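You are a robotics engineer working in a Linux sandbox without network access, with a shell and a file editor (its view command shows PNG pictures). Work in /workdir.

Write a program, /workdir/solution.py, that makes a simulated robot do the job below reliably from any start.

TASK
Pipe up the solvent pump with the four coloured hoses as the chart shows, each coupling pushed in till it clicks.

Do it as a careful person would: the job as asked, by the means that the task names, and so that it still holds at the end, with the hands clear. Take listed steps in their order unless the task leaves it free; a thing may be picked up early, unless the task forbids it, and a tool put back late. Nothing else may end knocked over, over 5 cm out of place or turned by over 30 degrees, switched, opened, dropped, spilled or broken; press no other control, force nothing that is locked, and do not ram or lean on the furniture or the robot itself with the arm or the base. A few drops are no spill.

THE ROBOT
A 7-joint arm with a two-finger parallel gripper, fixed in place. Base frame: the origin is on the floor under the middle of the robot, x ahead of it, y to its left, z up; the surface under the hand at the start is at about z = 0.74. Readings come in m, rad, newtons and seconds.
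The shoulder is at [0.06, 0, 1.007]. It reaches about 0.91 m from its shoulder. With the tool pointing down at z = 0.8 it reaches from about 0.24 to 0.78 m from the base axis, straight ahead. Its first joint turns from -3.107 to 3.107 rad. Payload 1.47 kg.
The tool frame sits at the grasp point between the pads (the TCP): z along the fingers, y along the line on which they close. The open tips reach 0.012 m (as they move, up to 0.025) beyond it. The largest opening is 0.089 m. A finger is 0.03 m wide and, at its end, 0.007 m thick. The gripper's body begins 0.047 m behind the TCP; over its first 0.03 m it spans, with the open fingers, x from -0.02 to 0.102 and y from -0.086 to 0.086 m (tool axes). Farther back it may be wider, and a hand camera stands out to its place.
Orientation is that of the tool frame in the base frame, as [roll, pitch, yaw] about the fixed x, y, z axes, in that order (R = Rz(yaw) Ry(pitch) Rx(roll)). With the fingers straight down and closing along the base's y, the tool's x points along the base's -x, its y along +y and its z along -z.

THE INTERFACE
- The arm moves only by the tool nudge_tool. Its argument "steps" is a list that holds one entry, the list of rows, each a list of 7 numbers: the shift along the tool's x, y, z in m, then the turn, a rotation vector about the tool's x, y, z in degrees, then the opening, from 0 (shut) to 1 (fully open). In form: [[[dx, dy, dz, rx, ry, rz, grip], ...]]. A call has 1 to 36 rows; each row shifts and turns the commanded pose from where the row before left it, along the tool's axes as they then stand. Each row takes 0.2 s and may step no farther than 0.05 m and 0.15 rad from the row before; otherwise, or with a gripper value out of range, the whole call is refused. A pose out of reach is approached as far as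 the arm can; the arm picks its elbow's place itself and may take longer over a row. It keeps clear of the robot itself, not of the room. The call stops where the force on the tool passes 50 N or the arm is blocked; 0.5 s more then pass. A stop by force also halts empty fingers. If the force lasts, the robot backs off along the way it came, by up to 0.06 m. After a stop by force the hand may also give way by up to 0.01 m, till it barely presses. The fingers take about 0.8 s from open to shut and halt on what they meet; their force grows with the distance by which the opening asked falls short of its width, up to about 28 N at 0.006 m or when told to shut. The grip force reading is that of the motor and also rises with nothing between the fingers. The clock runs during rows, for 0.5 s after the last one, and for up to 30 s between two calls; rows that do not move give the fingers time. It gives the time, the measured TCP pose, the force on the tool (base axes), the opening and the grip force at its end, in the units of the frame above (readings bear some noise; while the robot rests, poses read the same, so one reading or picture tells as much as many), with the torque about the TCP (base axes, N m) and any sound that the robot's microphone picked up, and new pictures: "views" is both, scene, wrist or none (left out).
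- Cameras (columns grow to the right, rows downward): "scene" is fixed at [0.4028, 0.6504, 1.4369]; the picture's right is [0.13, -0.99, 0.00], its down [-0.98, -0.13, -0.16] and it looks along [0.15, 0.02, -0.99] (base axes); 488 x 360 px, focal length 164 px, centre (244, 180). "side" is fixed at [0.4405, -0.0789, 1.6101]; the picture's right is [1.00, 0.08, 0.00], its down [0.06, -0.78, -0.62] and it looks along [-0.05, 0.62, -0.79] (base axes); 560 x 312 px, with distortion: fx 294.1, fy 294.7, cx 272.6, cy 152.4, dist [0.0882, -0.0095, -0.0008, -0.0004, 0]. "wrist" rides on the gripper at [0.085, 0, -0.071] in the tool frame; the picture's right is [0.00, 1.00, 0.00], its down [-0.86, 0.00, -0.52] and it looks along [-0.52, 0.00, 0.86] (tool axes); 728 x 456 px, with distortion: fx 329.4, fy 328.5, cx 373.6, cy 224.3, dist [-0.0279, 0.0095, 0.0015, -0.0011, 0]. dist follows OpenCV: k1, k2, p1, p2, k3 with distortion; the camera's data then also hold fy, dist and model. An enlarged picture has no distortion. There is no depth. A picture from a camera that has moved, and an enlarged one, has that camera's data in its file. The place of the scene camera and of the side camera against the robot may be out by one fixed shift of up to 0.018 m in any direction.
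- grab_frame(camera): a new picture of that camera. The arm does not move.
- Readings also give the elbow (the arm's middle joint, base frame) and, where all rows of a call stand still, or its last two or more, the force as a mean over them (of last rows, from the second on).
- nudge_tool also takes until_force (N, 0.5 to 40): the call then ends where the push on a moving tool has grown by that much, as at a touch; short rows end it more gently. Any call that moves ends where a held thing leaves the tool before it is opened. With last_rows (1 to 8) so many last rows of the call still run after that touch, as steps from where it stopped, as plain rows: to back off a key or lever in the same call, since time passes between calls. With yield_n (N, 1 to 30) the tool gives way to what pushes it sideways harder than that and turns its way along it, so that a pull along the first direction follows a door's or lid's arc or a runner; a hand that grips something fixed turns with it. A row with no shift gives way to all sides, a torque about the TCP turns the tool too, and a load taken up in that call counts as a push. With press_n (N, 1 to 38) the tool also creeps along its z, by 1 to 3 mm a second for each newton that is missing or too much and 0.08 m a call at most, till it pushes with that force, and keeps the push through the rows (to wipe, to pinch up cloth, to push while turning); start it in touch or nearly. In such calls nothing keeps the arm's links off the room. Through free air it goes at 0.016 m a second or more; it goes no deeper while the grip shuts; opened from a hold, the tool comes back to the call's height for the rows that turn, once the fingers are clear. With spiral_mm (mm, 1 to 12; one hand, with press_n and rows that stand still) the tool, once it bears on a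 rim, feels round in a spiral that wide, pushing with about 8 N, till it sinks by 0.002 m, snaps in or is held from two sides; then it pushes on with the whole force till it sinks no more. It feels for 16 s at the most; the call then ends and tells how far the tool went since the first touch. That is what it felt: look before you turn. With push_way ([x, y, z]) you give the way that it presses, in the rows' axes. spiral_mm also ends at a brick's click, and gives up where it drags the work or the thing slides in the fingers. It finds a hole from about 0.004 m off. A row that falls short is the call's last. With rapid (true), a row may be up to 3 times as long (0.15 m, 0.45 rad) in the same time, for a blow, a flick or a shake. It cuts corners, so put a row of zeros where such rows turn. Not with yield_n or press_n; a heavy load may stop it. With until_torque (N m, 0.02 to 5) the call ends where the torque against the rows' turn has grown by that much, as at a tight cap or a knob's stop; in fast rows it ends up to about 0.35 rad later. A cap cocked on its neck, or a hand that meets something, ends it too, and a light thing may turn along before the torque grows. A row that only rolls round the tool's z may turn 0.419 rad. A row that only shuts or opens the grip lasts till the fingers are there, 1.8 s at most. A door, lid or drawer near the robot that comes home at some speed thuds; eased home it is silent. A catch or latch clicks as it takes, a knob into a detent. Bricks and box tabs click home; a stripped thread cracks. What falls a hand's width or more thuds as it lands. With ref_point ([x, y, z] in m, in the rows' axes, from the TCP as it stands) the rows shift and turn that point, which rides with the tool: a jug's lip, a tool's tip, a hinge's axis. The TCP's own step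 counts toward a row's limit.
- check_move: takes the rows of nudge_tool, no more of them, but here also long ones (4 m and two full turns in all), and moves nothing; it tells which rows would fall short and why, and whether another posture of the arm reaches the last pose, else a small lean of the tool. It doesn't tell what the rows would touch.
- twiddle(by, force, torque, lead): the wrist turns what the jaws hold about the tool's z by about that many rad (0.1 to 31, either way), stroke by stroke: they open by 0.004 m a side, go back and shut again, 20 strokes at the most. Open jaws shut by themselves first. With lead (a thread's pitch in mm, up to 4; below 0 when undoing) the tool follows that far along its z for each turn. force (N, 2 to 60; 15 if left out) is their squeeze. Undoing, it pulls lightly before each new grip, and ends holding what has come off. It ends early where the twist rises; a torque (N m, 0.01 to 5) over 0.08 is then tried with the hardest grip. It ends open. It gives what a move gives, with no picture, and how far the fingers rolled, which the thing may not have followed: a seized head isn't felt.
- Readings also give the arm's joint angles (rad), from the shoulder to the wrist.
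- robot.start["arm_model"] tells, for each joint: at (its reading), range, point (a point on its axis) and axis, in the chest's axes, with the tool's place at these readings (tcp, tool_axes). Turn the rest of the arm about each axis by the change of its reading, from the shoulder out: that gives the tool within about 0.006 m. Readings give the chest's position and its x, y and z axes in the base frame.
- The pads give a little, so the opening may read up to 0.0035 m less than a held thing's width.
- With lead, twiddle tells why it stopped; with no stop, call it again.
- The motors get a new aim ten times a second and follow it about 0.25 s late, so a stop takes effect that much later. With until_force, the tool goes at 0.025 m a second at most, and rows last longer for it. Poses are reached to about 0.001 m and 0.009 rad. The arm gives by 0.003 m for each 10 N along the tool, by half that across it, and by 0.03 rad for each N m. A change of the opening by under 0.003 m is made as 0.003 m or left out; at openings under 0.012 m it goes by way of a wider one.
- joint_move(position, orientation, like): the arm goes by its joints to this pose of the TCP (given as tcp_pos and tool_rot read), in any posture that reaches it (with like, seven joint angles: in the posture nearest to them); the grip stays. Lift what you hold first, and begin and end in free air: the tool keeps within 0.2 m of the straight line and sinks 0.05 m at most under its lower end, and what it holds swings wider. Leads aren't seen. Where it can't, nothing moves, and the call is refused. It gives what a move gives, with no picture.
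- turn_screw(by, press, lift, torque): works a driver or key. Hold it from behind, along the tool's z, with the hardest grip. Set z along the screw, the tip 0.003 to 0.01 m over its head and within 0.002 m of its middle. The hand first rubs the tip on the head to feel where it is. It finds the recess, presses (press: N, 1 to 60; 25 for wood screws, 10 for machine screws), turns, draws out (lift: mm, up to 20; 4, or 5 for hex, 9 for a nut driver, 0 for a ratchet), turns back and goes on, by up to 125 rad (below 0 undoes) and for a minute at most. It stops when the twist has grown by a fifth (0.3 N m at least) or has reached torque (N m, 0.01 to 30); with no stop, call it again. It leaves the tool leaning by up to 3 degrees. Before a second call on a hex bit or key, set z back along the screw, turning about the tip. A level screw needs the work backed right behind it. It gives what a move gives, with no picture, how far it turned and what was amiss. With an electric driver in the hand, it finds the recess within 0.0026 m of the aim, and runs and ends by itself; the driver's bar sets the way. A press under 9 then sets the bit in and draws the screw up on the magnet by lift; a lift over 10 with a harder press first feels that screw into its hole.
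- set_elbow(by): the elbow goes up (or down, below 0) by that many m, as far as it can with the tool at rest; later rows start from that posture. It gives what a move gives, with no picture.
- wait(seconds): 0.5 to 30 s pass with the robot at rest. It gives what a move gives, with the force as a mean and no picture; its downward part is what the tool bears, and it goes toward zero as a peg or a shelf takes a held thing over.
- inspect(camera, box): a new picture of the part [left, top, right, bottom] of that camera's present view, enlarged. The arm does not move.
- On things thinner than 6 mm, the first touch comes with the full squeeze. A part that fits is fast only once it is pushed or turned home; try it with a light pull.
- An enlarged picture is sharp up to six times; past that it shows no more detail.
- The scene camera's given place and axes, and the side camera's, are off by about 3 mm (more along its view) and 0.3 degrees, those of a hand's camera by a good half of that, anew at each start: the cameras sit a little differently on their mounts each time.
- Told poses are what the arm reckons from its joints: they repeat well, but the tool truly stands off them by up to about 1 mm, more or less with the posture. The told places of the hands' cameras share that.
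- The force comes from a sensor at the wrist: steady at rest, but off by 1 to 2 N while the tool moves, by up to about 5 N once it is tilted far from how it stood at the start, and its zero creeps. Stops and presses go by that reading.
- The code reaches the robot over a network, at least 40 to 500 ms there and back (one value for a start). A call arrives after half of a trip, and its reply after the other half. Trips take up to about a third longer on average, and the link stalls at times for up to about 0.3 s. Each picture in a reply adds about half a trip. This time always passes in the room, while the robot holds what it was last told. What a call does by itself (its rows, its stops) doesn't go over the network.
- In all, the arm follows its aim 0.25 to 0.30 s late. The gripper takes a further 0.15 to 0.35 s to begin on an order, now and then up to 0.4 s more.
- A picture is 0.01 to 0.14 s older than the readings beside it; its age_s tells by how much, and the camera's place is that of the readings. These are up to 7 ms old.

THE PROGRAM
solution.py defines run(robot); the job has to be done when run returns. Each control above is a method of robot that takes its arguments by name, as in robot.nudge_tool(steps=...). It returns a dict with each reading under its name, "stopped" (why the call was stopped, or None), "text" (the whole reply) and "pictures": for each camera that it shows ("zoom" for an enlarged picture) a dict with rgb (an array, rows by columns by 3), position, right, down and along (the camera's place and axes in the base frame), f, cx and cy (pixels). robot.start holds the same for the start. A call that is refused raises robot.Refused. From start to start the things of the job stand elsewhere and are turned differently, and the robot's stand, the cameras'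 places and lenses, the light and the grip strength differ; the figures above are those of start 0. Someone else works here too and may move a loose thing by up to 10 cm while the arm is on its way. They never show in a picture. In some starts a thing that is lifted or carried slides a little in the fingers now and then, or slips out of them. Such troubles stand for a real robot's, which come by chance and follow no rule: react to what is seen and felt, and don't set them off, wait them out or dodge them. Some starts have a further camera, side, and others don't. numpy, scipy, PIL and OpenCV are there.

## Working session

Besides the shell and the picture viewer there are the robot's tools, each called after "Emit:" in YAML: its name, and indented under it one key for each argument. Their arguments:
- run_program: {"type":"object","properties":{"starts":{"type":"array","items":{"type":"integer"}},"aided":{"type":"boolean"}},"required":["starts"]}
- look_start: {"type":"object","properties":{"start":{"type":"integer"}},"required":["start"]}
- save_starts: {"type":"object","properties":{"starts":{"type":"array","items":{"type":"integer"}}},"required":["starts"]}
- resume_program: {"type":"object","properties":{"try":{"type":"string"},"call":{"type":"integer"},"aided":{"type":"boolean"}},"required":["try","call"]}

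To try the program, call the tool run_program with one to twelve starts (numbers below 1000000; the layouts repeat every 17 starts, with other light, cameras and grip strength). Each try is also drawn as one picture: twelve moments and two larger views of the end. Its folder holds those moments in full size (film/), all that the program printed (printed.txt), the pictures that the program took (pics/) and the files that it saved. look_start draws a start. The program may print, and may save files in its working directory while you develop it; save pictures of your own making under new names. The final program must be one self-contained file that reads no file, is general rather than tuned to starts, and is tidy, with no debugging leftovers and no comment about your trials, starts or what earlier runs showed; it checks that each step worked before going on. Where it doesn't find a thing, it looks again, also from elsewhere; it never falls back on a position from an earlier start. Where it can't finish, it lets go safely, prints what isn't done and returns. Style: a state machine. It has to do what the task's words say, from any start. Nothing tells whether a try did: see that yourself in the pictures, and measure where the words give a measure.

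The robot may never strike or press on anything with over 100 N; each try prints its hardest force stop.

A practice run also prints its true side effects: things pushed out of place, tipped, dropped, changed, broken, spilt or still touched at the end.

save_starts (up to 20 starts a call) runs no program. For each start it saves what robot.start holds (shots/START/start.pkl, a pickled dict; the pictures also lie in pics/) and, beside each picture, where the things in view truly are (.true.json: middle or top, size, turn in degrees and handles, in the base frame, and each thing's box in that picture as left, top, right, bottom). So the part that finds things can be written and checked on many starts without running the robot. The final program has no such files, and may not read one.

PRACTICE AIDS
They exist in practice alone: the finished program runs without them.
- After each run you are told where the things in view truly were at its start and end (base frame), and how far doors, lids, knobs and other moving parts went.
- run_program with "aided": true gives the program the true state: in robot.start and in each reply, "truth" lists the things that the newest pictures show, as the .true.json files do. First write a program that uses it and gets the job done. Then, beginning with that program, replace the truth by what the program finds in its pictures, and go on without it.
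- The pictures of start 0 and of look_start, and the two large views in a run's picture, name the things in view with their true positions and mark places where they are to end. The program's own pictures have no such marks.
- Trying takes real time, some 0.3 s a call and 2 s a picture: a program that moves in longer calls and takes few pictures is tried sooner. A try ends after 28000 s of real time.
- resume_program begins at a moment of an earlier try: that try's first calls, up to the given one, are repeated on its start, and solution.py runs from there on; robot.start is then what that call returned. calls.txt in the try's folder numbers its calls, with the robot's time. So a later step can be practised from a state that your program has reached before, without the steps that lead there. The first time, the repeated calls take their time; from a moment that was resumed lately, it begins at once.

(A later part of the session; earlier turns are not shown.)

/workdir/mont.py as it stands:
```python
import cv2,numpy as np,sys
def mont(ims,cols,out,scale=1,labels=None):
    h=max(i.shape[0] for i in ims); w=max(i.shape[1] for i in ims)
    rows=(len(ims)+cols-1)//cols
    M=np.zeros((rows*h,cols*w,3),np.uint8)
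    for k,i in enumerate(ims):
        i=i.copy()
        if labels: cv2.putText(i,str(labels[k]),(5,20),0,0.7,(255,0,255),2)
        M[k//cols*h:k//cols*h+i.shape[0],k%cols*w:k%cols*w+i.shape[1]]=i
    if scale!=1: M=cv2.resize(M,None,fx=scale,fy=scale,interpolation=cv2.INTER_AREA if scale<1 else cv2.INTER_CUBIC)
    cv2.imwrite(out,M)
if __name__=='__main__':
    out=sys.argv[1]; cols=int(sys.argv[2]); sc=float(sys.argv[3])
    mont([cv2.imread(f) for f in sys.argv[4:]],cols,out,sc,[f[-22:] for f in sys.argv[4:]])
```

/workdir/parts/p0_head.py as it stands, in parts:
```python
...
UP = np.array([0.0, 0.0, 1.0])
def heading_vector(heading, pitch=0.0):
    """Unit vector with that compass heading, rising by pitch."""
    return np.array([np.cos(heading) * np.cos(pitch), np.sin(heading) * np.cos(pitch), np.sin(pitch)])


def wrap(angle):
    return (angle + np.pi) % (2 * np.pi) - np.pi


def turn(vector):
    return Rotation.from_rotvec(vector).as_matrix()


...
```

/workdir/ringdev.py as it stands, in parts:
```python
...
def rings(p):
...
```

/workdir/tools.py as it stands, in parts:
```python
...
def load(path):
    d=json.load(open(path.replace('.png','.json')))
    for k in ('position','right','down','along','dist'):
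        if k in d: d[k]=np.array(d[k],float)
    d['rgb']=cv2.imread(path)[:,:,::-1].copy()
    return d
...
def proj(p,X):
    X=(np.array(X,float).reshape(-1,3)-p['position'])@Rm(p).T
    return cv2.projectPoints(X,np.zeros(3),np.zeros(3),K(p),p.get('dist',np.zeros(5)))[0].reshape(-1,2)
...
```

```bash
cd /workdir && cat > t3.py <<'E'
from tools import *
import collections
res=collections.defaultdict(list)
for s in range(34):
    p=load(f'shots/{s}/pics/000_wrist.png'); T=json.load(open(f'shots/{s}/pics/000_wrist.true.json'))['things']
    im=p['rgb'].astype(np.float32)
    g=im.mean(2); w=np.median(im[(g>np.percentile(g,75))&(im.max(2)<252)],0); 
    im=im/w*w.mean()
    o=[]
    for t in T:
        if 'coupling' in t['name']:
            u,v=proj(p,t['centre'])[0]
            if 5<u<720 and 5<v<270:
                c=im[int(v)-1:int(v)+3,int(u)-1:int(u)+3].reshape(-1,3); 
                a=c[:,0]-(c[:,1]+c[:,2])/2; b=(c[:,1]-c[:,2])*.866
                k=np.argmax(np.hypot(a,b))
                res[t['name']].append((np.degrees(np.arctan2(b[k],a[k])),np.hypot(a,b)[k]/c[k].max(),c[k].max()))
    print(s,w,end='; ')
print()
for k,v in res.items(): print(k,np.percentile(v,[0,5,50,95,100],axis=0).T.round(2))
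print({t['name'] for t in T})
E
python3 t3.py
```

```text
0 [182. 175. 170.]; 1 [158. 158. 152.]; 2 [170. 152. 143.]; 3 [176. 172. 163.]; 4 [206. 216. 218.]; 5 [216. 218. 212.]; 6 [232. 219. 209.]; 7 [161. 167. 171.]; 8 [182. 188. 185.]; 9 [204. 214. 218.]; 10 [185. 194. 197.]; 11 [209. 211. 211.]; 12 [162. 167. 159.]; 13 [189. 194. 195.]; 14 [200. 191. 183.]; 15 [191. 197. 194.]; 16 [191. 195. 192.]; 17 [206. 196. 186.]; 18 [182. 174. 169.]; 19 [200. 201. 198.]; 20 [204. 224. 232.]; 21 [186. 184. 176.]; 22 [203. 205. 199.]; 23 [181. 181. 184.]; 24 [215. 220. 232.]; 25 [175. 185. 191.]; 26 [176. 181. 181.]; 27 [210. 216. 216.]; 28 [180. 184. 181.]; 29 [198. 207. 203.]; 30 [171. 172. 172.]; 31 [164. 162. 158.]; 32 [194. 194. 196.]; 33 [174. 181. 181.]; 
green coupling [[133.45 134.54 139.42 145.98 147.33]
 [  0.41   0.42   0.48   0.53   0.54]
 [ 96.88  99.81 134.03 171.32 189.92]]
red coupling [[ -1.32  -0.45   0.97   2.17   2.66]
 [  0.55   0.6    0.68   0.73   0.75]
 [132.24 141.48 180.35 212.93 216.13]]
blue coupling [[-140.37 -139.33 -138.47 -136.76 -136.27]
 [   0.5     0.52    0.57    0.61    0.64]
 [ 111.64  128.78  164.79  200.19  222.11]]
yellow coupling [[4.4690e+01 4.6150e+01 4.7820e+01 4.8910e+01 5.7950e+01]
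 [3.0000e-02 6.2000e-01 7.3000e-01 7.8000e-01 7.9000e-01]
 [1.4469e+02 1.6000e+02 2.0007e+02 2.3392e+02 2.4125e+02]]
{'blue coupling', 'red hose', 'red coupling', 'yellow coupling', 'yellow hose', 'blue hose', 'green coupling', 'green hose'}
```

```bash
cd /workdir && cat > parts/p1_view.py <<'E'
# ---------------------------------------------------------------------------- pictures

HUES = {"red": 1.0, "yellow": 48.0, "green": 139.0, "blue": -138.0}


class View:
    """A picture of the wrist camera. offset corrects the camera's place (in its own axes), white its colour cast."""

    def __init__(self, picture, offset=(0.0, 0.0, 0.0), white=1.0):
        self.rgb = (picture["rgb"] / white).astype(np.float32)
        self.grey = self.rgb.mean(axis=2)
        self.axes = np.array([picture["right"], picture["down"], picture["along"]], float)
        self.position = np.array(picture["position"], float) + np.asarray(offset) @ self.axes
        self.focal = np.array([picture["f"], picture.get("fy", picture["f"])], float)
        self.centre = np.array([picture["cx"], picture["cy"]], float)
        self.dist = np.array(picture.get("dist", np.zeros(5)), float)
        self.open = np.ones(self.grey.shape, np.uint8)

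    def depth(self, points):
        return (points - self.position) @ self.axes[2]

    def project(self, points):
        local = (points - self.position) @ self.axes.T
        x, y = (local[:, :2] / np.maximum(local[:, 2:], 0.005)).T
        k1, k2, p1, p2, k3 = self.dist
        r2 = x * x + y * y
        radial = 1 + r2 * (k1 + r2 * (k2 + r2 * k3))
        return np.stack([x * radial + 2 * p1 * x * y + p2 * (r2 + 2 * x * x),
                         y * radial + 2 * p2 * x * y + p1 * (r2 + 2 * y * y)], axis=1) * self.focal + self.centre

    def rays(self, pixels):
        matrix = np.array([[self.focal[0], 0, self.centre[0]], [0, self.focal[1], self.centre[1]], [0, 0, 1]])
        flat = cv2.undistortPoints(np.array(pixels, float).reshape(-1, 1, 2), matrix, self.dist).reshape(-1, 2)
        return np.c_[flat, np.ones(len(flat))] @ self.axes

    def on_level(self, pixels, height):
        rays = self.rays(pixels)
        return self.position + rays * (height - self.position[2]) / rays[:, 2:]

    def hide(self, corners):
        """Mark what lies behind a convex body as not to be seen."""
        hull = cv2.convexHull(np.clip(self.project(corners), -2e4, 2e4).astype(np.int32))
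        cv2.fillConvexPoly(self.open, hull, 0)

    def tint(self, colour):
        """How much of that colour each pixel holds, in grey levels."""
        red, green, blue = self.rgb.transpose(2, 0, 1)
        a, b = red - (green + blue) / 2, (green - blue) * 0.866
        cos, sin = np.cos(np.radians(HUES[colour])), np.sin(np.radians(HUES[colour]))
        return np.maximum(a * cos + b * sin - 1.5 * np.abs(b * cos - a * sin), 0).astype(np.float32)

    def mask(self, colour):
        tint = cv2.GaussianBlur(self.tint(colour), (0, 0), 0.6)
        peak = cv2.dilate(tint, np.ones((5, 5), np.uint8))
        return (tint > 0.16 * self.rgb.max(axis=2) + 4) & (tint > 0.4 * peak)


def sample(image, pixels, order=1):
    """The image's values at the pixels; 0 outside it."""
    return map_coordinates(image, [pixels[..., 1], pixels[..., 0]], order=order, cval=0)


def box_corners(low, high):
    return np.array(list(product(*zip(low, high))), float)


def find_edges(view, image, points, tangents, outward, reach):
    """Search across an outline for where the image falls most: pixels, normals and how steep the fall is."""
    pixels = view.project(points)
    normals = (view.project(points + 1e-3 * tangents) - pixels)[:, ::-1] * [1, -1]
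    normals /= np.linalg.norm(normals, axis=1, keepdims=True) + 1e-9
    normals *= np.sign(np.sum(normals * (view.project(points + 1e-3 * outward) - pixels), axis=1, keepdims=True))
    span = max(2.0, reach * view.focal[0] / np.median(view.depth(points)))
    steps = np.arange(-span - 2, span + 2.1, 0.5)
    lines = pixels[:, None] + steps[:, None] * normals[:, None]
    fall = -gaussian_filter1d(sample(image, lines), 2.0, axis=1, order=1, mode="nearest")
    best = np.argmax((fall * np.exp(-0.5 * (steps / span) ** 2))[:, 4:-4], axis=1) + 4
    before, peak, after = (fall[np.arange(len(best)), best + k] for k in (-1, 0, 1))
    shift = np.clip((after - before) / (2 * np.maximum(2 * peak - before - after, 1e-6)), -1, 1)
    seen = sample(view.open, lines, 0).all(axis=1)
    return pixels + (steps[best] + 0.5 * shift)[:, None] * normals, normals, np.where(seen, np.maximum(peak, 0), np.nan)


def fit_outline(outline, guess, spread, looks, reaches):
    """Fit a shape to the edges in the looks (view, image), searching less far each round.

    outline(values, view) gives points, tangents, outward directions and which points show. spread tells how far
    each value may be off the guess. Returns the values and, for each look, the share of the outline that matched.
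    """
    guess, spread = np.array(guess, float), np.array(spread, float)
    values = guess
    for reach in reaches:
        edges = []
        for view, image in looks:
            points, tangents, outward, shown = outline(values, view)
            pixels, normals, fall = find_edges(view, image, points, tangents, outward, reach)
            shown = shown & np.isfinite(fall)
            usual = np.percentile(fall[shown], 80) + 1.0 if shown.any() else 1.0
            edges.append((view, pixels, normals, np.where(shown, np.clip(4 * fall / usual - 0.4, 0, 1), 0), shown))

        def misses(trial):
            return [np.sum((view.project(outline(trial, view)[0]) - pixels) * normals, axis=1)
                    for view, pixels, normals, _, _ in edges]

        def residuals(scaled):
            return np.concatenate([miss * edge[3] for miss, edge in zip(misses(guess + scaled * spread), edges)]
                                  + [2 * scaled])

        solution = least_squares(residuals, (values - guess) / spread, loss="cauchy" if reach == reaches[-1]
                                 else "soft_l1", f_scale=1.5, max_nfev=15, diff_step=None)
        values = guess + solution.x * spread
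    return values, [np.sum((np.abs(miss) < 1.5) & (edge[3] > 0.3)) / max(edge[4].sum(), 0.3 * len(miss))
                    for miss, edge in zip(misses(values), edges)]


def finger_outline(opening):
    """Straight edges of the fully open fingertips in tool axes: points, tangents and directions into the finger."""
    points, tangents, inward = [], [], []
    for side in (1, -1):
        for start, end, way in FINGER_EDGES:
            start, end, way = (np.array(item) * [1, side, 1] for item in (start, end, way))
            points += list(np.linspace(start, end, 10) + [0, side * opening / 2, 0])
            tangents += [(end - start) / np.linalg.norm(end - start)] * 10
            inward += [way] * 10
    return np.array(points), np.array(tangents), np.array(inward, float)


def camera_offset(view, position, rot, opening):
    """How far the camera stands off its told place, from where the open fingertips show; None if they don't."""
    points, tangents, inward = (item @ rot.T for item in finger_outline(opening))

    def outline(offset, _):
        return position + points - offset @ view.axes, tangents, inward, np.ones(len(points), bool)

    offset, (share,) = fit_outline(outline, np.zeros(3), [0.004] * 3, [(view, view.grey)], (0.004, 0.002, 0.001))
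    return offset if share > 0.6 else None

E
cat > lib.py <<'E'
import glob,pickle,json,sys
from itertools import product
from scipy.ndimage import map_coordinates,gaussian_filter1d
import os
for _f in sorted(glob.glob(os.path.dirname(os.path.abspath(__file__))+'/parts/p[0-3]*.py')): exec(compile(open(_f).read(),_f,'exec'))
from tools import load
from mont import mont
np.set_printoptions(suppress=True,linewidth=200)
def start(s): return pickle.load(open(f'/workdir/shots/{s}/start.pkl','rb'))
def R_of(r): return Rotation.from_euler('xyz',r['tool_rot']).as_matrix()
E
cat > t3.py <<'E'
from lib import *
import lib
# initial geometry from one picture
st=start(2); v=View(st['pictures']['wrist']); R=R_of(st); P=np.array(st['tcp_pos'])
def onx(uv,x):
    d=v.rays([uv])[0]@R; o=(v.position-P)@R; return (o+d*(x-o[0])/d[0])*1000
def ony(uv,y):
    d=v.rays([uv])[0]@R; o=(v.position-P)@R; return (o+d*(y-o[1])/d[1])*1000
L=lambda x,y:(170+x/3.5-.36,260+y/3.5-.36); Rr=lambda x,y:(470+(x-385)/3.5-.36,260+y/3.5-.36)
for n,a in [('outer tip',L(194,73)),('inner tip',L(257,73)),('pad corner',L(276,88)),('outer low',L(117,203)),('outer tip',Rr(628,73)),('inner tip',Rr(560,73)),('pad corner',Rr(543,88)),('outer low',Rr(716,208))]: print(n,onx(a,.015).round(1))
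for n,a,y in [('pad corner',L(276,88),-.0444),('pad front',L(325,272),-.0444),('front up',L(278,419),-.0444),('pad corner',Rr(543,88),.0444),('pad front',Rr(488,272),.0444),('front up',Rr(537,419),.0444)]: print(n,ony(a,y).round(1))
E
python3 t3.py
```

```text
outer tip [ 15.  -47.9  11.4]
inner tip [ 15.  -42.1  11.4]
pad corner [ 15.  -39.7   9.3]
outer low [ 15.  -48.1  -4.5]
outer tip [15.  53.9 11.4]
inner tip [15.  47.5 11.5]
pad corner [15.  45.1  9.4]
outer low [15. 54. -5.]
pad corner [  6.6 -44.4  18.8]
pad front [-21.4 -44.4  19.1]
front up [-22.7 -44.4   1.5]
pad corner [16.2 44.4  8.1]
pad front [-8.3 44.4  8.1]
front up [-10.1  44.4  -6.9]
```

```bash
cd /workdir && cat > t3.py <<'E'
from lib import *
import lib
def geo(g):
    yo,zt,zp,xp=g
    return [((.015,yo,zt-.002),(.015,yo,zt-.013),(0,-1,0)),((.015,.004,zt),(.015,yo-.0015,zt),(0,0,-1)),
            ((.011,0,zp),(-.011,0,zp),(0,0,-1)),((xp,0,zp-.004),(xp,0,zp-.02),(1,0,0))]
g=np.array([.0085,.012,.010,-.014])
S=[start(s) for s in range(34)]
for it in range(4):
    lib.FINGER_EDGES=geo(g)
    E=[]
    offs=[]
    for st in S:
        v=View(st['pictures']['wrist']); R=R_of(st); P=np.array(st['tcp_pos'])
        pts,tan,inw=(i@R.T for i in finger_outline(.0888))
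        o,(sh,)=fit_outline(lambda o,_:(P+pts-o@v.axes,tan,inw,np.ones(80,bool)),np.zeros(3),[.004]*3,[(v,v.grey)],(.004,.002,.001))
        offs.append(np.r_[o*1000,sh])
        px,n,f=find_edges(v,v.grey,P+pts-o@v.axes,tan,inw,.0012)
        E.append((v,R,P,px,n,np.nan_to_num(f)>5))
    offs=np.array(offs)
    def res(x):
        lib.FINGER_EDGES=geo(x[:4]/1000); pts=finger_outline(.0888)[0]; O=x[4:].reshape(-1,3)/1000
        return np.concatenate([np.sum((v.project(P+pts@R.T-o@v.axes)-px)*n,1)*w for (v,R,P,px,n,w),o in zip(E,O)]+[np.tile(O.mean(0)*3000,100)])
    r=least_squares(res,np.r_[g*1000,offs[:,:3].ravel()],loss='soft_l1',f_scale=.5)
    g=r.x[:4]/1000; print(g*1000,offs.mean(0).round(2),offs.std(0).round(2),np.median(abs(r.fun[:34*80])))
print(offs.round(2))
print(np.median(r.fun[:34*80].reshape(34,8,10),0).round(2))
E
time python3 t3.py
```

```text
[  7.84880613  11.58555658  11.2594621  -14.16683619] [-0.18 -0.31 -1.2   0.9 ] [1.33 1.29 2.47 0.08] 0.12813873208659654
[  7.85102833  11.58867316  11.29140389 -14.16718976] [-0.18  0.01 -0.01  0.91] [1.33 1.27 2.46 0.07] 0.1406395270106061
[  7.85111082  11.58873613  11.29137505 -14.16658877] [-0.18  0.    0.01  0.91] [1.33 1.27 2.46 0.07] 0.13991085623783645
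[  7.85111081  11.58873694  11.2913734  -14.16658659] [-0.18  0.    0.01  0.91] [1.33 1.27 2.46 0.07] 0.1399220030709906
[[-0.08 -0.05 -2.76  0.72]
 [-1.05 -2.64 -2.07  0.86]
 [-2.8  -0.47 -2.75  0.99]
 [ 0.12 -1.55 -3.47  0.9 ]
 [-0.51  0.21  3.35  0.95]
 [ 1.35  1.91 -1.99  0.94]
 [-2.38 -0.19 -1.19  0.92]
 [-0.63  1.75  5.83  0.86]
 [ 2.27  0.48  1.21  0.92]
 [-0.01  1.73  0.46  0.85]
 [ 0.92 -0.57 -5.09  0.98]
 [ 1.07  0.73  1.36  0.69]
 [ 0.39 -1.44 -1.68  1.  ]
 [ 0.62 -2.69 -0.83  0.91]
 [ 2.42 -0.38  0.75  0.88]
 [ 0.48 -2.24 -2.61  0.92]
 [-1.52 -1.08  2.95  0.89]
 [ 1.7   1.26  2.18  0.88]
 [-0.29  0.24 -0.64  1.  ]
 [-1.49  0.42  5.03  0.94]
 [ 1.78  0.05  0.44  1.  ]
 [-2.39  0.21  3.59  0.98]
 [-1.05 -0.59 -2.54  0.98]
 [-0.67  0.36  0.55  0.82]
 [ 1.25  1.03 -0.98  0.92]
 [-2.24 -1.1   0.59  0.99]
 [ 0.88  1.23 -2.9   0.99]
 [-0.59  0.4  -0.56  0.91]
 [-0.22  1.47  1.97  0.84]
 [-1.72 -0.32 -0.73  0.95]
 [-0.96 -0.36  0.04  0.81]
 [-0.51  0.97  1.43  0.94]
 [-0.69 -1.32 -1.33  0.81]
 [ 0.59  2.65  2.61  0.92]]
[[-0.02 -0.07 -0.05 -0.01 -0.03 -0.01 -0.06  0.    0.02  0.  ]
 [ 0.    0.06  0.03  0.01  0.01  0.02  0.    0.    0.    0.  ]
 [-0.02 -0.1   0.    0.   -0.09 -0.06 -0.04 -0.11 -0.09 -0.02]
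 [-0.08 -0.07 -0.06 -0.01 -0.01 -0.03  0.   -0.03 -0.   -0.01]
 [-0.02  0.05 -0.01 -0.01 -0.01  0.01  0.02  0.01  0.   -0.  ]
 [-0.14 -0.06 -0.06 -0.07 -0.07 -0.07 -0.07 -0.07 -0.07 -0.04]
 [ 0.09  0.02  0.    0.01  0.03  0.    0.    0.04  0.    0.  ]
 [-0.01  0.    0.    0.    0.    0.    0.    0.    0.    0.  ]]
real	0m9.314s
user	0m11.687s
sys	0m0.483s
```

```bash
cd /workdir && python3 - <<'E'
s=open('parts/p1_view.py').read()
s=s.replace('''HUES = {"red": 1.0, "yellow": 48.0, "green": 139.0, "blue": -138.0}
''','''HUES = {"red": 1.0, "yellow": 48.0, "green": 139.0, "blue": -138.0}
FINGER_EDGES = [((0.015, 0.00785, 0.0096), (0.015, 0.00785, -0.0014), (0, -1, 0)),
                ((0.015, 0.004, 0.0116), (0.015, 0.0064, 0.0116), (0, 0, -1)),
                ((0.011, 0.0, 0.0113), (-0.011, 0.0, 0.0113), (0, 0, -1)),
                ((-0.0142, 0.0, 0.0073), (-0.0142, 0.0, -0.0087), (1, 0, 0))]
''')
open('parts/p1_view.py','w').write(s)
E
cat > parts/p2a_ports.py <<'E'
# ---------------------------------------------------------------------------- the apparatus

PORT_NAMES = ["SOLVENT", "FILL", "DRAIN", "A IN", "A OUT", "B IN", "B OUT", "WASTE"]
PORT_OFFSETS = 0.2235 - np.array([0, 0.084, 0.136, 0.2075, 0.2595, 0.315, 0.367, 0.447])
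TABLE = 0.74
PORT_HEIGHT = 0.030
RING_RADIUS, HOLE_RADIUS = 0.012, 0.00425


class Row:
    """The row of ports. Its own axes: into the face, to the left along it, and up from the table."""

    def __init__(self, x, y, table, heading):
        self.values = np.array([x, y, table, heading], float)
        self.origin, self.table, self.heading = self.values[:3], table, heading
        self.axes = turn(heading * UP)
        self.inward, self.left = self.axes[:, 0], self.axes[:, 1]

    def to_base(self, points):
        return self.origin + np.asarray(points) @ self.axes.T

    def to_row(self, points):
        return (points - self.origin) @ self.axes

    def port(self, index):
        return self.to_base([0.0, PORT_OFFSETS[index], PORT_HEIGHT])


def find_rings(view):
    """Where bright rings with a dark hole show, taken to stand at the height of the ports."""
    grey = cv2.resize(cv2.GaussianBlur(view.grey, (0, 0), 0.6), None, fx=2, fy=2, interpolation=cv2.INTER_CUBIC)
    groups = []
    for level in np.geomspace(30, 230, 22):
        contours, tree = cv2.findContours((grey > level).astype(np.uint8), cv2.RETR_CCOMP, cv2.CHAIN_APPROX_NONE)
        for index, contour in enumerate(contours):
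            if tree[0, index, 3] >= 0 or tree[0, index, 2] < 0 or not 30 < len(contour) < 900:
                continue
            hole = max((contours[k] for k in np.flatnonzero(tree[0, :, 3] == index)), key=cv2.contourArea)
            area, (middle, size, _) = cv2.contourArea(contour), cv2.fitEllipse(contour)
            pixel = np.array(middle) / 2 - 0.25
            if (not 0.93 < area / (np.pi * size[0] * size[1] / 4 + 1e-9) < 1.05
                    or not 0.015 < cv2.contourArea(hole) / area < 0.33
                    or np.linalg.norm(hole.mean(axis=(0, 1)) - middle) > 0.12 * max(size)
                    or view.rays(pixel)[0, 2] > -0.1):
                continue
            point = view.on_level(pixel, TABLE + PORT_HEIGHT)[0]
            if 0.66 < max(size) / 4 * view.depth(point) / view.focal[0] / RING_RADIUS < 1.5:
                group = next((g for g in groups if np.linalg.norm(g[0] - point) < 0.008), None)
                if group is None:
                    groups.append([point])
                else:
                    group.append(point)
    return np.array([np.median(group, axis=0) for group in groups]).reshape(-1, 3)


def match_row(rings):
    """The row whose port spacing explains the rings clearly better than any other, or None."""
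    tried = []
    for first, second in permutations(rings, 2):
        span = np.linalg.norm(first - second)
        left = (first - second) / span
        inward = np.cross(left, UP)
        if inward @ first < 0.2:
            continue
        for a, b in combinations(PORT_OFFSETS, 2):
            if abs(a - b - span) < 0.004 + 0.01 * span:
                middle = (first + second) / 2 - left * (a + b) / 2
                misses = np.linalg.norm(rings[:, None] - middle - np.outer(PORT_OFFSETS, left), axis=2).min(axis=0)
                tried.append((np.clip(1 - (misses / 0.006) ** 2, 0, 1).sum(), middle, np.arctan2(inward[1], inward[0])))
    score, middle, heading = max(tried, key=lambda item: item[0], default=(0, None, None))
    rival = max((item[0] for item in tried if np.linalg.norm(item[1] - middle) > 0.02), default=0)
    return Row(middle[0], middle[1], TABLE, heading) if score > max(4.2, rival + 0.8) else None


def refine_row(row, views, ports, spread, reaches):
    """Fit the row to the rims of these ports' rings. Returns it and the best share of the rims that matched."""
    angles = np.linspace(0, 2 * np.pi, 20, endpoint=False)
    radial = np.tile(np.stack([0 * angles, np.cos(angles), np.sin(angles)], axis=1), (len(ports), 1))
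    rims = RING_RADIUS * radial + np.repeat([[0, PORT_OFFSETS[port], PORT_HEIGHT] for port in ports], len(angles), 0)

    def outline(values, _):
        trial = Row(*values)
        outward = radial @ trial.axes.T
        return trial.to_base(rims), np.cross(trial.inward, outward), outward, np.ones(len(rims), bool)

    values, shares = fit_outline(outline, row.values, spread, [(view, view.grey) for view in views], reaches)
    return Row(*values), max(shares)

E
sed -i 's/^from itertools import product/from itertools import product,permutations,combinations/' lib.py
cat >> lib.py <<'E'
def hide_fingers(v,P,R,opening):
    tip=0.012+0.0135*np.sqrt(max(0,1-(opening/0.0887)**2))
    for s in (1,-1):
        for lo,hi in [((-.017,-.001,-.02),(.017,.010,tip+.001)),((-.017,-.001,-.047),(.017,.018,tip-.015)),((-.017,-.001,-.05),(.017,.04,tip-.035))]:
            c=box_corners(lo,hi)+[0,opening/2,0]
            v.hide(P+(c*[1,s,1])@R.T)
def survey(s):
    O,yaw,log=pickle.load(open(f'/workdir/runs/009_start{s}/log.pkl','rb'))
    offs=[camera_offset(View(p),P,R,.0888) for p,t,P,R in log]
    off=np.median([o for o in offs if o is not None],0)
    V=[]
    for p,t,P,R in log:
        v=View(p,off); hide_fingers(v,P,R,.0888); V.append(v)
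    return V,log,offs
E
cat > t3.py <<'E'
from lib import *
import lib
A=[]
for s in (9,10,2,3):
    V,log,offs=survey(s)
    print(s,np.std([o for o in offs if o is not None],0)*1000,sum(o is None for o in offs))
    row=match_row(find_rings(V[0])) or match_row(find_rings(V[1]))
    r,sh=refine_row(row,V,range(8),[.01,.01,.005,.03],(.004,.002,.001)); print(row.values,r.values,sh)
    for v in V:
        r1,sh=refine_row(r,[v],range(8),[.005,.005,.005,.01],(.002,.001)); print('  ',((r1.values-r.values)*1000).round(2),round(sh,2))
    d=[]
    for k in range(8):
        r1,sh=refine_row(r,V,[k],[.005,.005,.005,1e-6],(.003,.002,.001)); d.append(r.to_row(r1.port(k))*1000)
    print(np.array(d).T.round(2)); A.append(d)
    px,n,f=[],[],[]
print(np.mean(A,0).T.round(2))
im=V[5].rgb.astype(np.uint8)[:,:,::-1].copy(); im[V[5].open==0,2]=200
cv2.imwrite('v/a.png',im)
E
time python3 t3.py
```

```text
9 [0.14083746 0.25692017 0.23270988] 0
[ 0.49952286 -0.01055377  0.74        0.00033396] [ 0.499032   -0.01102435  0.73862034  0.00065704] 1.0
   [-0.54  1.16  2.02  0.8 ] 1.0
   [-0.97 -0.14  0.14  0.49] 0.95
   [-0.26 -0.8   0.58  2.02] 1.0
   [-0.11 -0.84  0.97 -1.13] 0.96
   [-0.35  1.26  1.7   0.58] 1.0
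   [-1.28  1.87  1.38  1.8 ] 0.88
   [-0.63  0.21  0.59  0.39] 0.99
   [-0.44 -0.22  0.6  -1.43] 1.0
[[   0.49    0.35    0.44    0.11    0.17    0.31    0.12   -0.07]
 [ 226.26  139.26   87.21   16.21  -35.88  -92.05 -143.9  -223.87]
 [  29.53   29.56   29.34   29.99   29.84   29.39   29.83   29.9 ]]
10 [0.15776263 0.20715236 0.17924333] 0
[0.60071859 0.03870536 0.74       0.00242207] [0.60002343 0.03865876 0.73956486 0.00210901] 1.0
   [-0.23  0.69  1.28  1.04] 1.0
   [-0.89 -0.68  0.42  2.55] 1.0
   [-1.06 -0.6   0.93  1.9 ] 1.0
   [-0.35 -0.57  0.04  0.24] 1.0
   [0.62 1.14 1.46 1.52] 0.99
   [-0.73  2.08  1.68  2.32] 0.9
   [-1.13  0.32  0.82  2.65] 0.97
   [-1.08 -0.42  0.29  1.82] 1.0
[[   0.37    0.31    0.39    0.2     0.32    0.59    0.29   -0.02]
 [ 226.29  139.28   87.17   16.37  -35.79  -92.11 -144.04 -224.05]
 [  29.64   29.9    29.47   29.79   29.65   29.3    29.59   29.96]]
2 [0.16060554 0.0751864  0.23237329] 0
[ 0.54886044 -0.01103839  0.74       -0.00054639] [ 0.54892553 -0.01164623  0.73931982  0.00077901] 1.0
   [-0.32  0.65  0.49 -0.9 ] 0.99
   [-0.49  0.16  0.12 -0.88] 0.98
   [-0.07 -1.27  1.01 -1.51] 1.0
   [ 0.08  0.35  0.06 -1.49] 0.96
   [-0.89  0.79  0.37 -0.45] 1.0
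   [-1.51  2.28  1.61 -2.1 ] 0.88
   [ 0.03 -0.21  0.03  2.75] 0.99
   [ 0.66  0.07 -0.17  0.42] 1.0
[[   0.69    0.27    0.17    0.28    0.1    -0.16   -0.09   -0.  ]
 [ 225.96  139.22   86.88   15.92  -36.    -91.63 -143.68 -223.32]
 [  29.62   29.89   29.72   29.79   29.9    29.76   30.02   30.02]]
3 [0.22086077 0.1659835  0.27695828] 0
[0.54762771 0.19029985 0.74       0.00141232] [0.54810003 0.18948487 0.73916034 0.00224405] 1.0
   [-0.69  0.92  0.62 -0.06] 0.99
   [-0.45 -0.22  0.35 -0.17] 0.95
   [-0.42 -0.43  1.34 -1.06] 0.98
   [-0.37  0.02  0.57  0.15] 1.0
   [-0.22  1.56  1.79  1.44] 0.99
   [-1.11  1.43  1.11  1.64] 0.88
   [-0.56  0.27  0.73  1.53] 0.99
   [-0.07 -0.49 -0.18 -0.03] 1.0
[[   0.26    0.      0.05    0.22    0.2     0.18    0.24    0.01]
 [ 225.85  139.14   87.14   16.04  -35.94  -91.72 -143.97 -223.76]
 [  30.02   30.12   30.12   29.8    29.79   29.69   29.57   29.81]]
[[   0.45    0.23    0.26    0.2     0.2     0.23    0.14   -0.02]
 [ 226.09  139.23   87.1    16.14  -35.9   -91.88 -143.9  -223.75]
 [  29.7    29.87   29.66   29.84   29.79   29.54   29.75   29.93]]
real	0m5.217s
user	0m5.166s
sys	0m0.221s
```

```bash
cd /workdir && sed -i 's/^PORT_OFFSETS = .*/PORT_OFFSETS = np.array([0.225, 0.138, 0.086, 0.015, -0.037, -0.093, -0.145, -0.225])/' parts/p2a_ports.py && cat >> t3.py <<'E'
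v=V[6]
angles = np.linspace(0, 2 * np.pi, 20, endpoint=False)
radial = np.stack([0 * angles, np.cos(angles), np.sin(angles)], axis=1)@r.axes.T
for k in range(8):
    pts=r.port(k)+radial*.012
    px,n,f=find_edges(v,v.grey,pts,np.cross(r.inward,radial),radial,.002)
    print(k,np.nanmean(np.sum((px-v.project(pts))*n,1)*v.depth(pts)/329*1000+0*f).round(2),end='; ')
E
python3 t3.py
```

```text
9 [0.14083746 0.25692017 0.23270988] 0
[ 0.49949802 -0.00951341  0.74        0.00103141] [ 0.49921766 -0.00988991  0.73840723  0.00000833] 1.0
   [0.06 0.54 1.11 0.76] 1.0
   [-0.39 -0.12 -0.34 -0.18] 1.0
   [ 0.19 -0.41 -0.13  1.97] 1.0
   [-0.26 -0.58  1.   -0.45] 0.96
   [-0.06  0.35  0.36  0.74] 1.0
   [0.   0.1  0.1  0.43] 1.0
   [ 0.09 -0.09  0.07 -0.7 ] 1.0
   [-0.24  0.15  0.48 -1.02] 1.0
[[   0.17    0.08    0.2    -0.08    0.01    0.19    0.03   -0.1 ]
 [ 225.14  138.13   86.08   15.07  -37.01  -93.18 -145.04 -225.01]
 [  29.73   29.77   29.55   30.2    30.06   29.6    30.04   30.11]]
10 [0.15776263 0.20715236 0.17924333] 0
[0.60074802 0.03976294 0.74       0.0026536 ] [0.60022995 0.03980722 0.73935124 0.00154766] 1.0
   [0.34 0.07 0.37 0.9 ] 1.0
   [-0.17 -0.74 -0.21  1.62] 1.0
   [-0.64 -0.22  0.25  1.72] 1.0
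   [-0.53 -0.33  0.11  0.85] 0.99
   [0.86 0.26 0.14 1.75] 1.0
   [0.62 0.17 0.34 1.22] 1.0
   [-0.4  -0.06  0.22  1.72] 1.0
   [-0.89 -0.07  0.14  2.2 ] 1.0
[[   0.04    0.02    0.13   -0.01    0.13    0.44    0.17   -0.1 ]
 [ 225.16  138.13   86.02   15.23  -36.94  -93.27 -145.19 -225.2 ]
 [  29.83   30.11   29.67   30.     29.87   29.5    29.79   30.17]]
2 [0.16060554 0.0751864  0.23237329] 0
[ 0.54893249 -0.01017267  0.74       -0.00089014] [ 0.54916899 -0.01054026  0.73907583 -0.00020754] 1.0
   [ 0.24  0.06 -0.41 -0.69] 1.0
   [ 0.07  0.19 -0.35 -1.2 ] 1.0
   [ 0.35 -0.84  0.33 -1.27] 1.0
   [-0.12  0.63  0.08 -0.44] 0.97
   [-0.65 -0.12 -1.02  0.06] 1.0
   [-0.24  0.47  0.34 -2.87] 1.0
   [ 0.74 -0.48 -0.49  2.01] 1.0
   [ 0.81  0.47 -0.26  1.14] 1.0
[[   0.25   -0.11   -0.15    0.02   -0.11   -0.31   -0.19   -0.02]
 [ 224.88  138.11   85.78   14.82  -37.1   -92.74 -144.79 -224.43]
 [  29.84   30.13   29.96   30.03   30.14   29.99   30.27   30.26]]
3 [0.22086077 0.1659835  0.27695828] 0
[0.5476263  0.19129985 0.74       0.00141232] [0.54830752 0.19059595 0.73895142 0.00156493] 1.0
   [-0.12  0.35 -0.26 -0.09] 1.0
   [ 0.08 -0.17 -0.08 -0.79] 1.0
   [-0.06 -0.03  0.77 -1.12] 1.0
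   [-0.55  0.3   0.64  0.87] 1.0
   [0.04 0.73 0.54 1.64] 1.0
   [ 0.18 -0.31 -0.17  0.49] 1.0
   [ 0.21 -0.05  0.12  0.53] 1.0
   [ 0.12 -0.1  -0.31  0.4 ] 1.0
[[  -0.09   -0.3    -0.22    0.      0.01    0.03    0.14   -0.05]
 [ 224.76  138.03   86.03   14.93  -37.05  -92.83 -145.08 -224.88]
 [  30.22   30.33   30.33   30.     29.99   29.89   29.78   30.02]]
[[   0.09   -0.08   -0.01   -0.02    0.01    0.09    0.04   -0.07]
 [ 224.99  138.1    85.97   15.01  -37.03  -93.01 -145.02 -224.88]
 [  29.91   30.08   29.88   30.06   30.01   29.75   29.97   30.14]]
0 0.17; 1 nan; 2 0.06; 3 0.21; 4 0.16; 5 nan; 6 -0.01; 7 0.14; /workdir/t3.py:25: RuntimeWarning: Mean of empty slice
  print(k,np.nanmean(np.sum((px-v.project(pts))*n,1)*v.depth(pts)/329*1000+0*f).round(2),end='; ')
```

View /workdir/v/a.png

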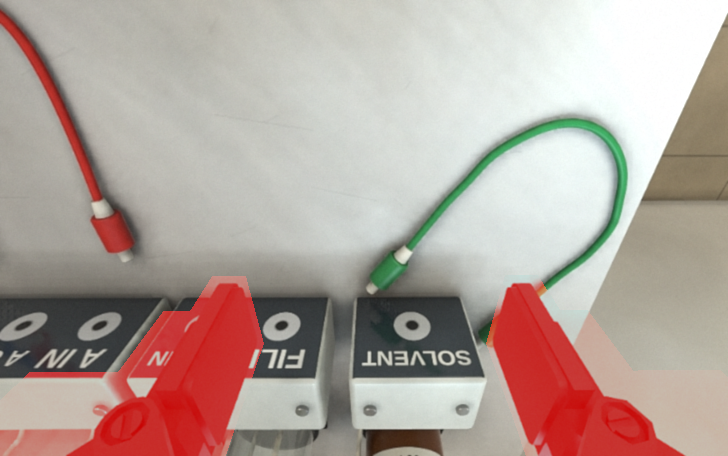

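```bash
cd /workdir && cat > parts/p2b_hoses.py <<'E'
# ---------------------------------------------------------------------------- couplings and hoses

SLEEVE_RADIUS, NIPPLE_RADIUS, HOSE_RADIUS = 0.0075, 0.0036, 0.00245
CONE_BASE_RADIUS, CONE_END_RADIUS = 0.00465, 0.0034
CONE_END, SLEEVE_REAR, SLEEVE_FRONT, NIPPLE_END = -0.0225, -0.0125, 0.012, 0.0225
CHAMFER = 0.001


class Coupling:
    """A coupling's middle and the way its nipple points."""

    def __init__(self, colour, values):
        self.colour, self.values = colour, np.array(values, float)
        self.middle, self.heading, self.pitch = self.values[:3], wrap(values[3]), values[4]
        self.axis = heading_vector(self.heading, self.pitch)
        self.side = heading_vector(self.heading + np.pi / 2)

    def at(self, along, across=0.0):
        return self.middle + np.multiply.outer(along, self.axis) + np.multiply.outer(across, self.side)

    def distance(self, points):
        along = np.clip((points - self.middle) @ self.axis, SLEEVE_REAR, SLEEVE_FRONT)
        return np.linalg.norm(points - self.at(along), axis=1)

    def surface(self):
        """Points on its skin, white parts included."""
        top = np.cross(self.axis, self.side)
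        bands = [(s, SLEEVE_RADIUS) for s in np.linspace(SLEEVE_REAR, SLEEVE_FRONT, 7)]
        bands += [(s, CONE_END_RADIUS) for s in (-0.03, -0.026, -0.022, -0.017, 0.017, NIPPLE_END)]
        return np.array([self.at(s, r * np.cos(a)) + r * np.sin(a) * top
                         for s, r in bands for a in np.linspace(0, np.pi, 5)])

    def outline(self, view):
        """The borders of its coloured parts as that view has them."""
        sight = view.position - self.middle
        ahead = sight @ self.axis
        near = sight - ahead * self.axis
        graze = np.arccos(SLEEVE_RADIUS / max(np.linalg.norm(near), 0.01))
        near /= np.linalg.norm(near)
        front, rear = ahead > SLEEVE_FRONT, ahead < SLEEVE_REAR
        wide, narrow, flanks = np.linspace(-1.0, 1.0, 7), np.linspace(-0.6, 0.6, 4), np.pi + np.array([-1.0, 1.0])
        # place along the axis, radius, angles from the near side, way out along the axis (0: sideways), shown
        arcs = [(s, SLEEVE_RADIUS, [-graze, graze], 0, True) for s in np.linspace(-0.0095, 0.009, 7)] + [
            (SLEEVE_FRONT - CHAMFER, SLEEVE_RADIUS, wide, 1, not front),
            (SLEEVE_FRONT, NIPPLE_RADIUS, narrow, 1, front),
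            (SLEEVE_FRONT, SLEEVE_RADIUS - CHAMFER / 2, flanks, 1, front),
            (SLEEVE_REAR + CHAMFER / 2, SLEEVE_RADIUS - CHAMFER / 2, wide, -1, not rear),
            (SLEEVE_REAR, CONE_BASE_RADIUS, wide * 0.8, -1, rear),
            (SLEEVE_REAR, SLEEVE_RADIUS - CHAMFER, flanks, -1, rear),
            (CONE_END, HOSE_RADIUS if rear else CONE_END_RADIUS, narrow * 0.7, 1, True)]
        along, radius, angle, way, shown = np.array([(s, r, a, w, k) for s, r, angles, w, k in arcs for a in angles]).T
        radial = np.outer(np.cos(angle), near) + np.outer(np.sin(angle), np.cross(self.axis, near))
        sideways = (way == 0)[:, None]
        return (self.at(along) + radius[:, None] * radial, np.where(sideways, self.axis, np.cross(self.axis, radial)),
                np.where(sideways, radial, np.outer(way, self.axis)), shown > 0)

    def refined(self, views, spread, reaches):
        """The coupling fitted to these views, and the share of its outline that matched in each."""
        values, shares = fit_outline(lambda trial, view: Coupling(self.colour, trial).outline(view), self.values,
                                     spread, [(view, view.tint(self.colour)) for view in views], reaches)
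        return Coupling(self.colour, values), shares

    def likeness(self, views, masks):
        """1 where the views show sleeve, white gap and hose in their places with nothing beside or ahead."""
        parts = [(0.3, [-0.008, -0.008, -0.008, 0, 0, 0.008, 0.008, 0.008], [-0.005, 0, 0.005, -0.005, 0.005, -0.005, 0, 0.005]),
                 (0.7, [-0.027, -0.031, -0.035], [0, 0, 0]),
                 (-0.4, [-0.018], [0]),
                 (-0.4, [0.02, 0.027, 0.031, 0.035], [0, 0, 0, 0]),
                 (-0.6, [-0.006, -0.006, 0.006, 0.006], [-0.012, 0.012, -0.012, 0.012])]
        score = 0.0
        for weight, along, across in parts:
            pixels = [view.project(self.at(np.array(along), np.array(across))) for view in views]
            seen = sum(sample(view.open, p, 0).sum() for view, p in zip(views, pixels))
            score += weight * sum(sample(mask, p).sum() for mask, p in zip(masks, pixels)) / max(seen, 1)
        return score


class Scene:
    """What several views agree on: the space that each hose fills, and its couplings."""

    def __init__(self, row, views):
        self.row, self.views = row, views
        low = np.mgrid[-0.33:0.0:0.0025, -0.43:0.43:0.0025, 0.0025:0.051:0.0025].reshape(3, -1).T
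        high = np.mgrid[0.0:0.14:0.0025, -0.38:0.38:0.0025, 0.0025:0.15:0.0025].reshape(3, -1).T
        points = row.to_base(np.vstack([low, high])).astype(np.float32)
        masks = {colour: [view.mask(colour) & (view.open > 0) for view in views] for colour in HUES}
        coloured = [np.any([masks[colour][k] for colour in HUES], axis=0) for k in range(len(views))]
        for view, mask in zip(views, coloured):
            bare = ~cv2.dilate(mask.astype(np.uint8), np.ones((2, 2), np.uint8)).astype(bool) & (view.open > 0)
            points = points[sample(bare.astype(np.uint8), view.project(points), 0) == 0]
        pixels = [view.project(points) for view in views]
        self.couplings, self.hoses = [], {}
        for colour in HUES:
            own = [mask.astype(np.float32) for mask in masks[colour]]
            filled = sum(sample(mask, p) > 0.4 for mask, p in zip(own, pixels)) >= 2
            girth = np.full(filled.sum(), np.inf)
            for view, mask, other, p in zip(views, own, coloured, pixels):
                mended = cv2.morphologyEx(mask, cv2.MORPH_CLOSE, np.ones((7, 7), np.uint8)) * other
                inside = cv2.distanceTransform(mended.astype(np.uint8), cv2.DIST_L2, 5)
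                size = (sample(inside, p[filled]) - 0.4) * view.depth(points[filled]) / view.focal[0]
                girth = np.where(sample(view.open, p[filled], 0) > 0, np.minimum(girth, size), girth)
            hose = points[filled].astype(float)
            found = self.find_couplings(colour, hose, girth, own)
            keep = girth > 0.0005
            for coupling in found:
                keep &= coupling.distance(hose) > 0.019
            self.couplings += found
            self.hoses[colour] = hose[keep]

    def find_couplings(self, colour, points, girth, masks):
        local = self.row.to_row(points)
        girth = np.where((local[:, 0] < 0.045) & (local[:, 2] > 0.006) & (local[:, 2] < 0.05), girth, 0)
        found = []
        for _ in range(6):
            if not len(girth) or girth.max() < 0.004:
                break
            peak = points[np.argmax(girth)]
            around = np.linalg.norm(points - peak, axis=1)
            middle = points[(around < 0.012) & (girth > 0.8 * girth.max())].mean(axis=0)
            girth = np.where(around < 0.017, 0, girth)
            trials = [Coupling(colour, [*(middle + shift * heading_vector(heading)), heading, 0.0])
                      for heading in np.radians(np.arange(0, 360, 8)) for shift in (-0.003, 0.0, 0.003)]
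            coupling = max(trials, key=lambda trial: trial.likeness(self.views, masks))
            coupling, shares = coupling.refined(self.views, [0.005, 0.005, 0.005, 0.3, 0.2], (0.004, 0.003, 0.002))
            quality = coupling.likeness(self.views, masks) + np.sort(shares)[-2:].mean()
            if quality > 1.0 and all(np.linalg.norm(coupling.middle - other.middle) > 0.012 for _, other in found):
                found.append((quality, coupling))
                coupling.quality = quality
        return [coupling for _, coupling in sorted(found, key=lambda item: -item[0])[:2]]

E
cat >> lib.py <<'E'
def white_of(v,row):
    g=np.mgrid[-0.2:-0.03:0.005,-0.22:0.22:0.005,0:1].reshape(3,-1).T
    px=v.project(row.to_base(g)); ok=sample(v.open,px,0)>0
    c=np.array([sample(v.rgb[...,k],px[ok]) for k in range(3)]).T
    w=np.median(c/c.mean(1,keepdims=True),0); return w
def draw_scene(sc,truth=None,res=0.001):
    W,H=int(.86/res),int(.47/res); im=np.full((H,W,3),235,np.uint8)
    px=lambda P:(lambda L:np.c_[(0.43-L[:,1])/res,(0.14-L[:,0])/res].astype(int))(sc.row.to_row(np.reshape(P,(-1,3))))
    col={'red':(0,0,220),'green':(0,150,0),'blue':(220,60,0),'yellow':(0,180,220)}
    cv2.line(im,(int(.18/res),int(.14/res)),(int(.68/res),int(.14/res)),(0,0,0),1)
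    for k in range(8): cv2.circle(im,tuple(px(sc.row.port(k))[0]),4,(0,0,0),-1)
    for c,P in sc.hoses.items():
        for q in px(P): cv2.circle(im,tuple(q),1,col[c],-1)
    for c in sc.couplings:
        a,b,d=px(c.at(np.array([-.012,.012,.0225]))); cv2.line(im,tuple(a),tuple(b),col[c.colour],int(.012/res)); cv2.line(im,tuple(a),tuple(d),(0,0,0),2)
    return im
def compare(cs,truth):
    out=[]
    for t in truth:
        if 'coupling' not in t['name']: continue
        own=[c for c in cs if c.colour in t['name']]
        c=min(own,key=lambda c:np.linalg.norm(c.middle-t['centre']),default=None)
        if c is None or np.linalg.norm(c.middle-t['centre'])>.015: out.append(f"MISS {t['name']} {t['centre']}"); continue
        out.append(f"{c.colour} {((c.middle-t['centre'])*1000).round(1)} h {np.degrees(wrap(c.heading-np.radians(t['yaw']+90))):.1f} p {np.degrees(c.pitch):.1f} tilt {t['tilt']} q {getattr(c,'quality',0):.2f}")
    return out
E
cat > t3.py <<'E'
from lib import *
import time
ims=[]
for s in (9,10,2,3):
    V,log,offs=survey(s)
    row=match_row(find_rings(V[0])) or match_row(find_rings(V[1]))
    r,sh=refine_row(row,V,range(8),[.01,.01,.005,.03],(.004,.002,.001))
    w=white_of(V[0],r)
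    for v in V: v.rgb/=w.astype(np.float32)
    t=time.time(); sc=Scene(r,[V[0],V[2],V[3]]); print(s,time.time()-t,len(sc.couplings))
    T={(t['name'],tuple(t['centre'])):t for l in log for t in l[1]}
    print('\n'.join(compare(sc.couplings,T.values())))
    ims.append(draw_scene(sc))
mont(ims,2,'v/a.png')
E
python3 t3.py
```

```text
9 3.0427870750427246 6
green [-0.6  1.1 -1.3] h 0.1 p -2.8 tilt 87 q 1.95
green [-0.7  0.8 -0.5] h 1.3 p -1.2 tilt 90 q 1.89
red [-0.9  0.2 -0.2] h 1.6 p -2.5 tilt 90 q 1.93
red [-0.7 -0.2 -0.2] h 0.0 p -2.7 tilt 90 q 1.95
blue [-1.1  0.5 -0.5] h 0.5 p -0.9 tilt 90 q 1.97
blue [-0.5 -0.6 -0.3] h -1.1 p -0.9 tilt 90 q 1.97
MISS yellow coupling [0.597, -0.144, 0.75]
MISS yellow coupling [0.578, -0.256, 0.748]
10 2.9014832973480225 6
MISS green coupling [0.657, 0.35, 0.747]
MISS green coupling [0.689, 0.218, 0.747]
red [ 0.3 -0.   0.1] h -1.6 p 1.2 tilt 90 q 1.99
red [ 0.2 -0.1 -0.4] h -0.5 p 1.0 tilt 88 q 2.00
blue [ 0.3 -0.1  0.5] h -0.2 p -1.0 tilt 90 q 1.97
blue [ 0.3 -0.1  0.4] h -0.1 p -0.5 tilt 90 q 1.99
yellow [0.2 0.  0.4] h -0.6 p -0.3 tilt 90 q 1.98
yellow [ 1.1 -0.   0.2] h -0.6 p -0.6 tilt 90 q 1.99
2 2.576876640319824 7
MISS green coupling [0.585, 0.299, 0.747]
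green [-1.1 -0.4  0. ] h 4.7 p -5.5 tilt 90 q 1.50
red [-0.8 -0.5  0.8] h 0.5 p -0.6 tilt 90 q 1.91
red [-1.1 -0.7  0.5] h 0.4 p -2.3 tilt 90 q 1.97
blue [-0.6 -0.6 -0.3] h 0.8 p -3.2 tilt 89 q 1.94
blue [-1.2 -0.3  0. ] h -0.1 p -1.5 tilt 90 q 1.96
yellow [-0.7 -0.8  0.3] h -0.3 p -0.8 tilt 90 q 2.00
yellow [-1.  -0.1  0.2] h -0.5 p -1.0 tilt 90 q 1.89
3 2.772660732269287 7
MISS green coupling [0.581, 0.484, 0.747]
green [-2.7  0.3  1.5] h -0.4 p -1.5 tilt 90 q 1.64
red [-2.1  1.3  0.5] h 0.4 p 0.2 tilt 90 q 1.99
red [-2.1  1.4  0.2] h -0.2 p 0.2 tilt 90 q 1.97
blue [-1.9  1.3 -0.2] h 0.2 p -1.0 tilt 90 q 1.98
blue [-1.3  0.3 -0.4] h 0.1 p -1.1 tilt 90 q 1.98
yellow [-1.9  0.4 -0.2] h -0.1 p -1.5 tilt 90 q 1.96
yellow [-1.5  0.4  0.1] h -0.5 p -1.3 tilt 90 q 1.87
```

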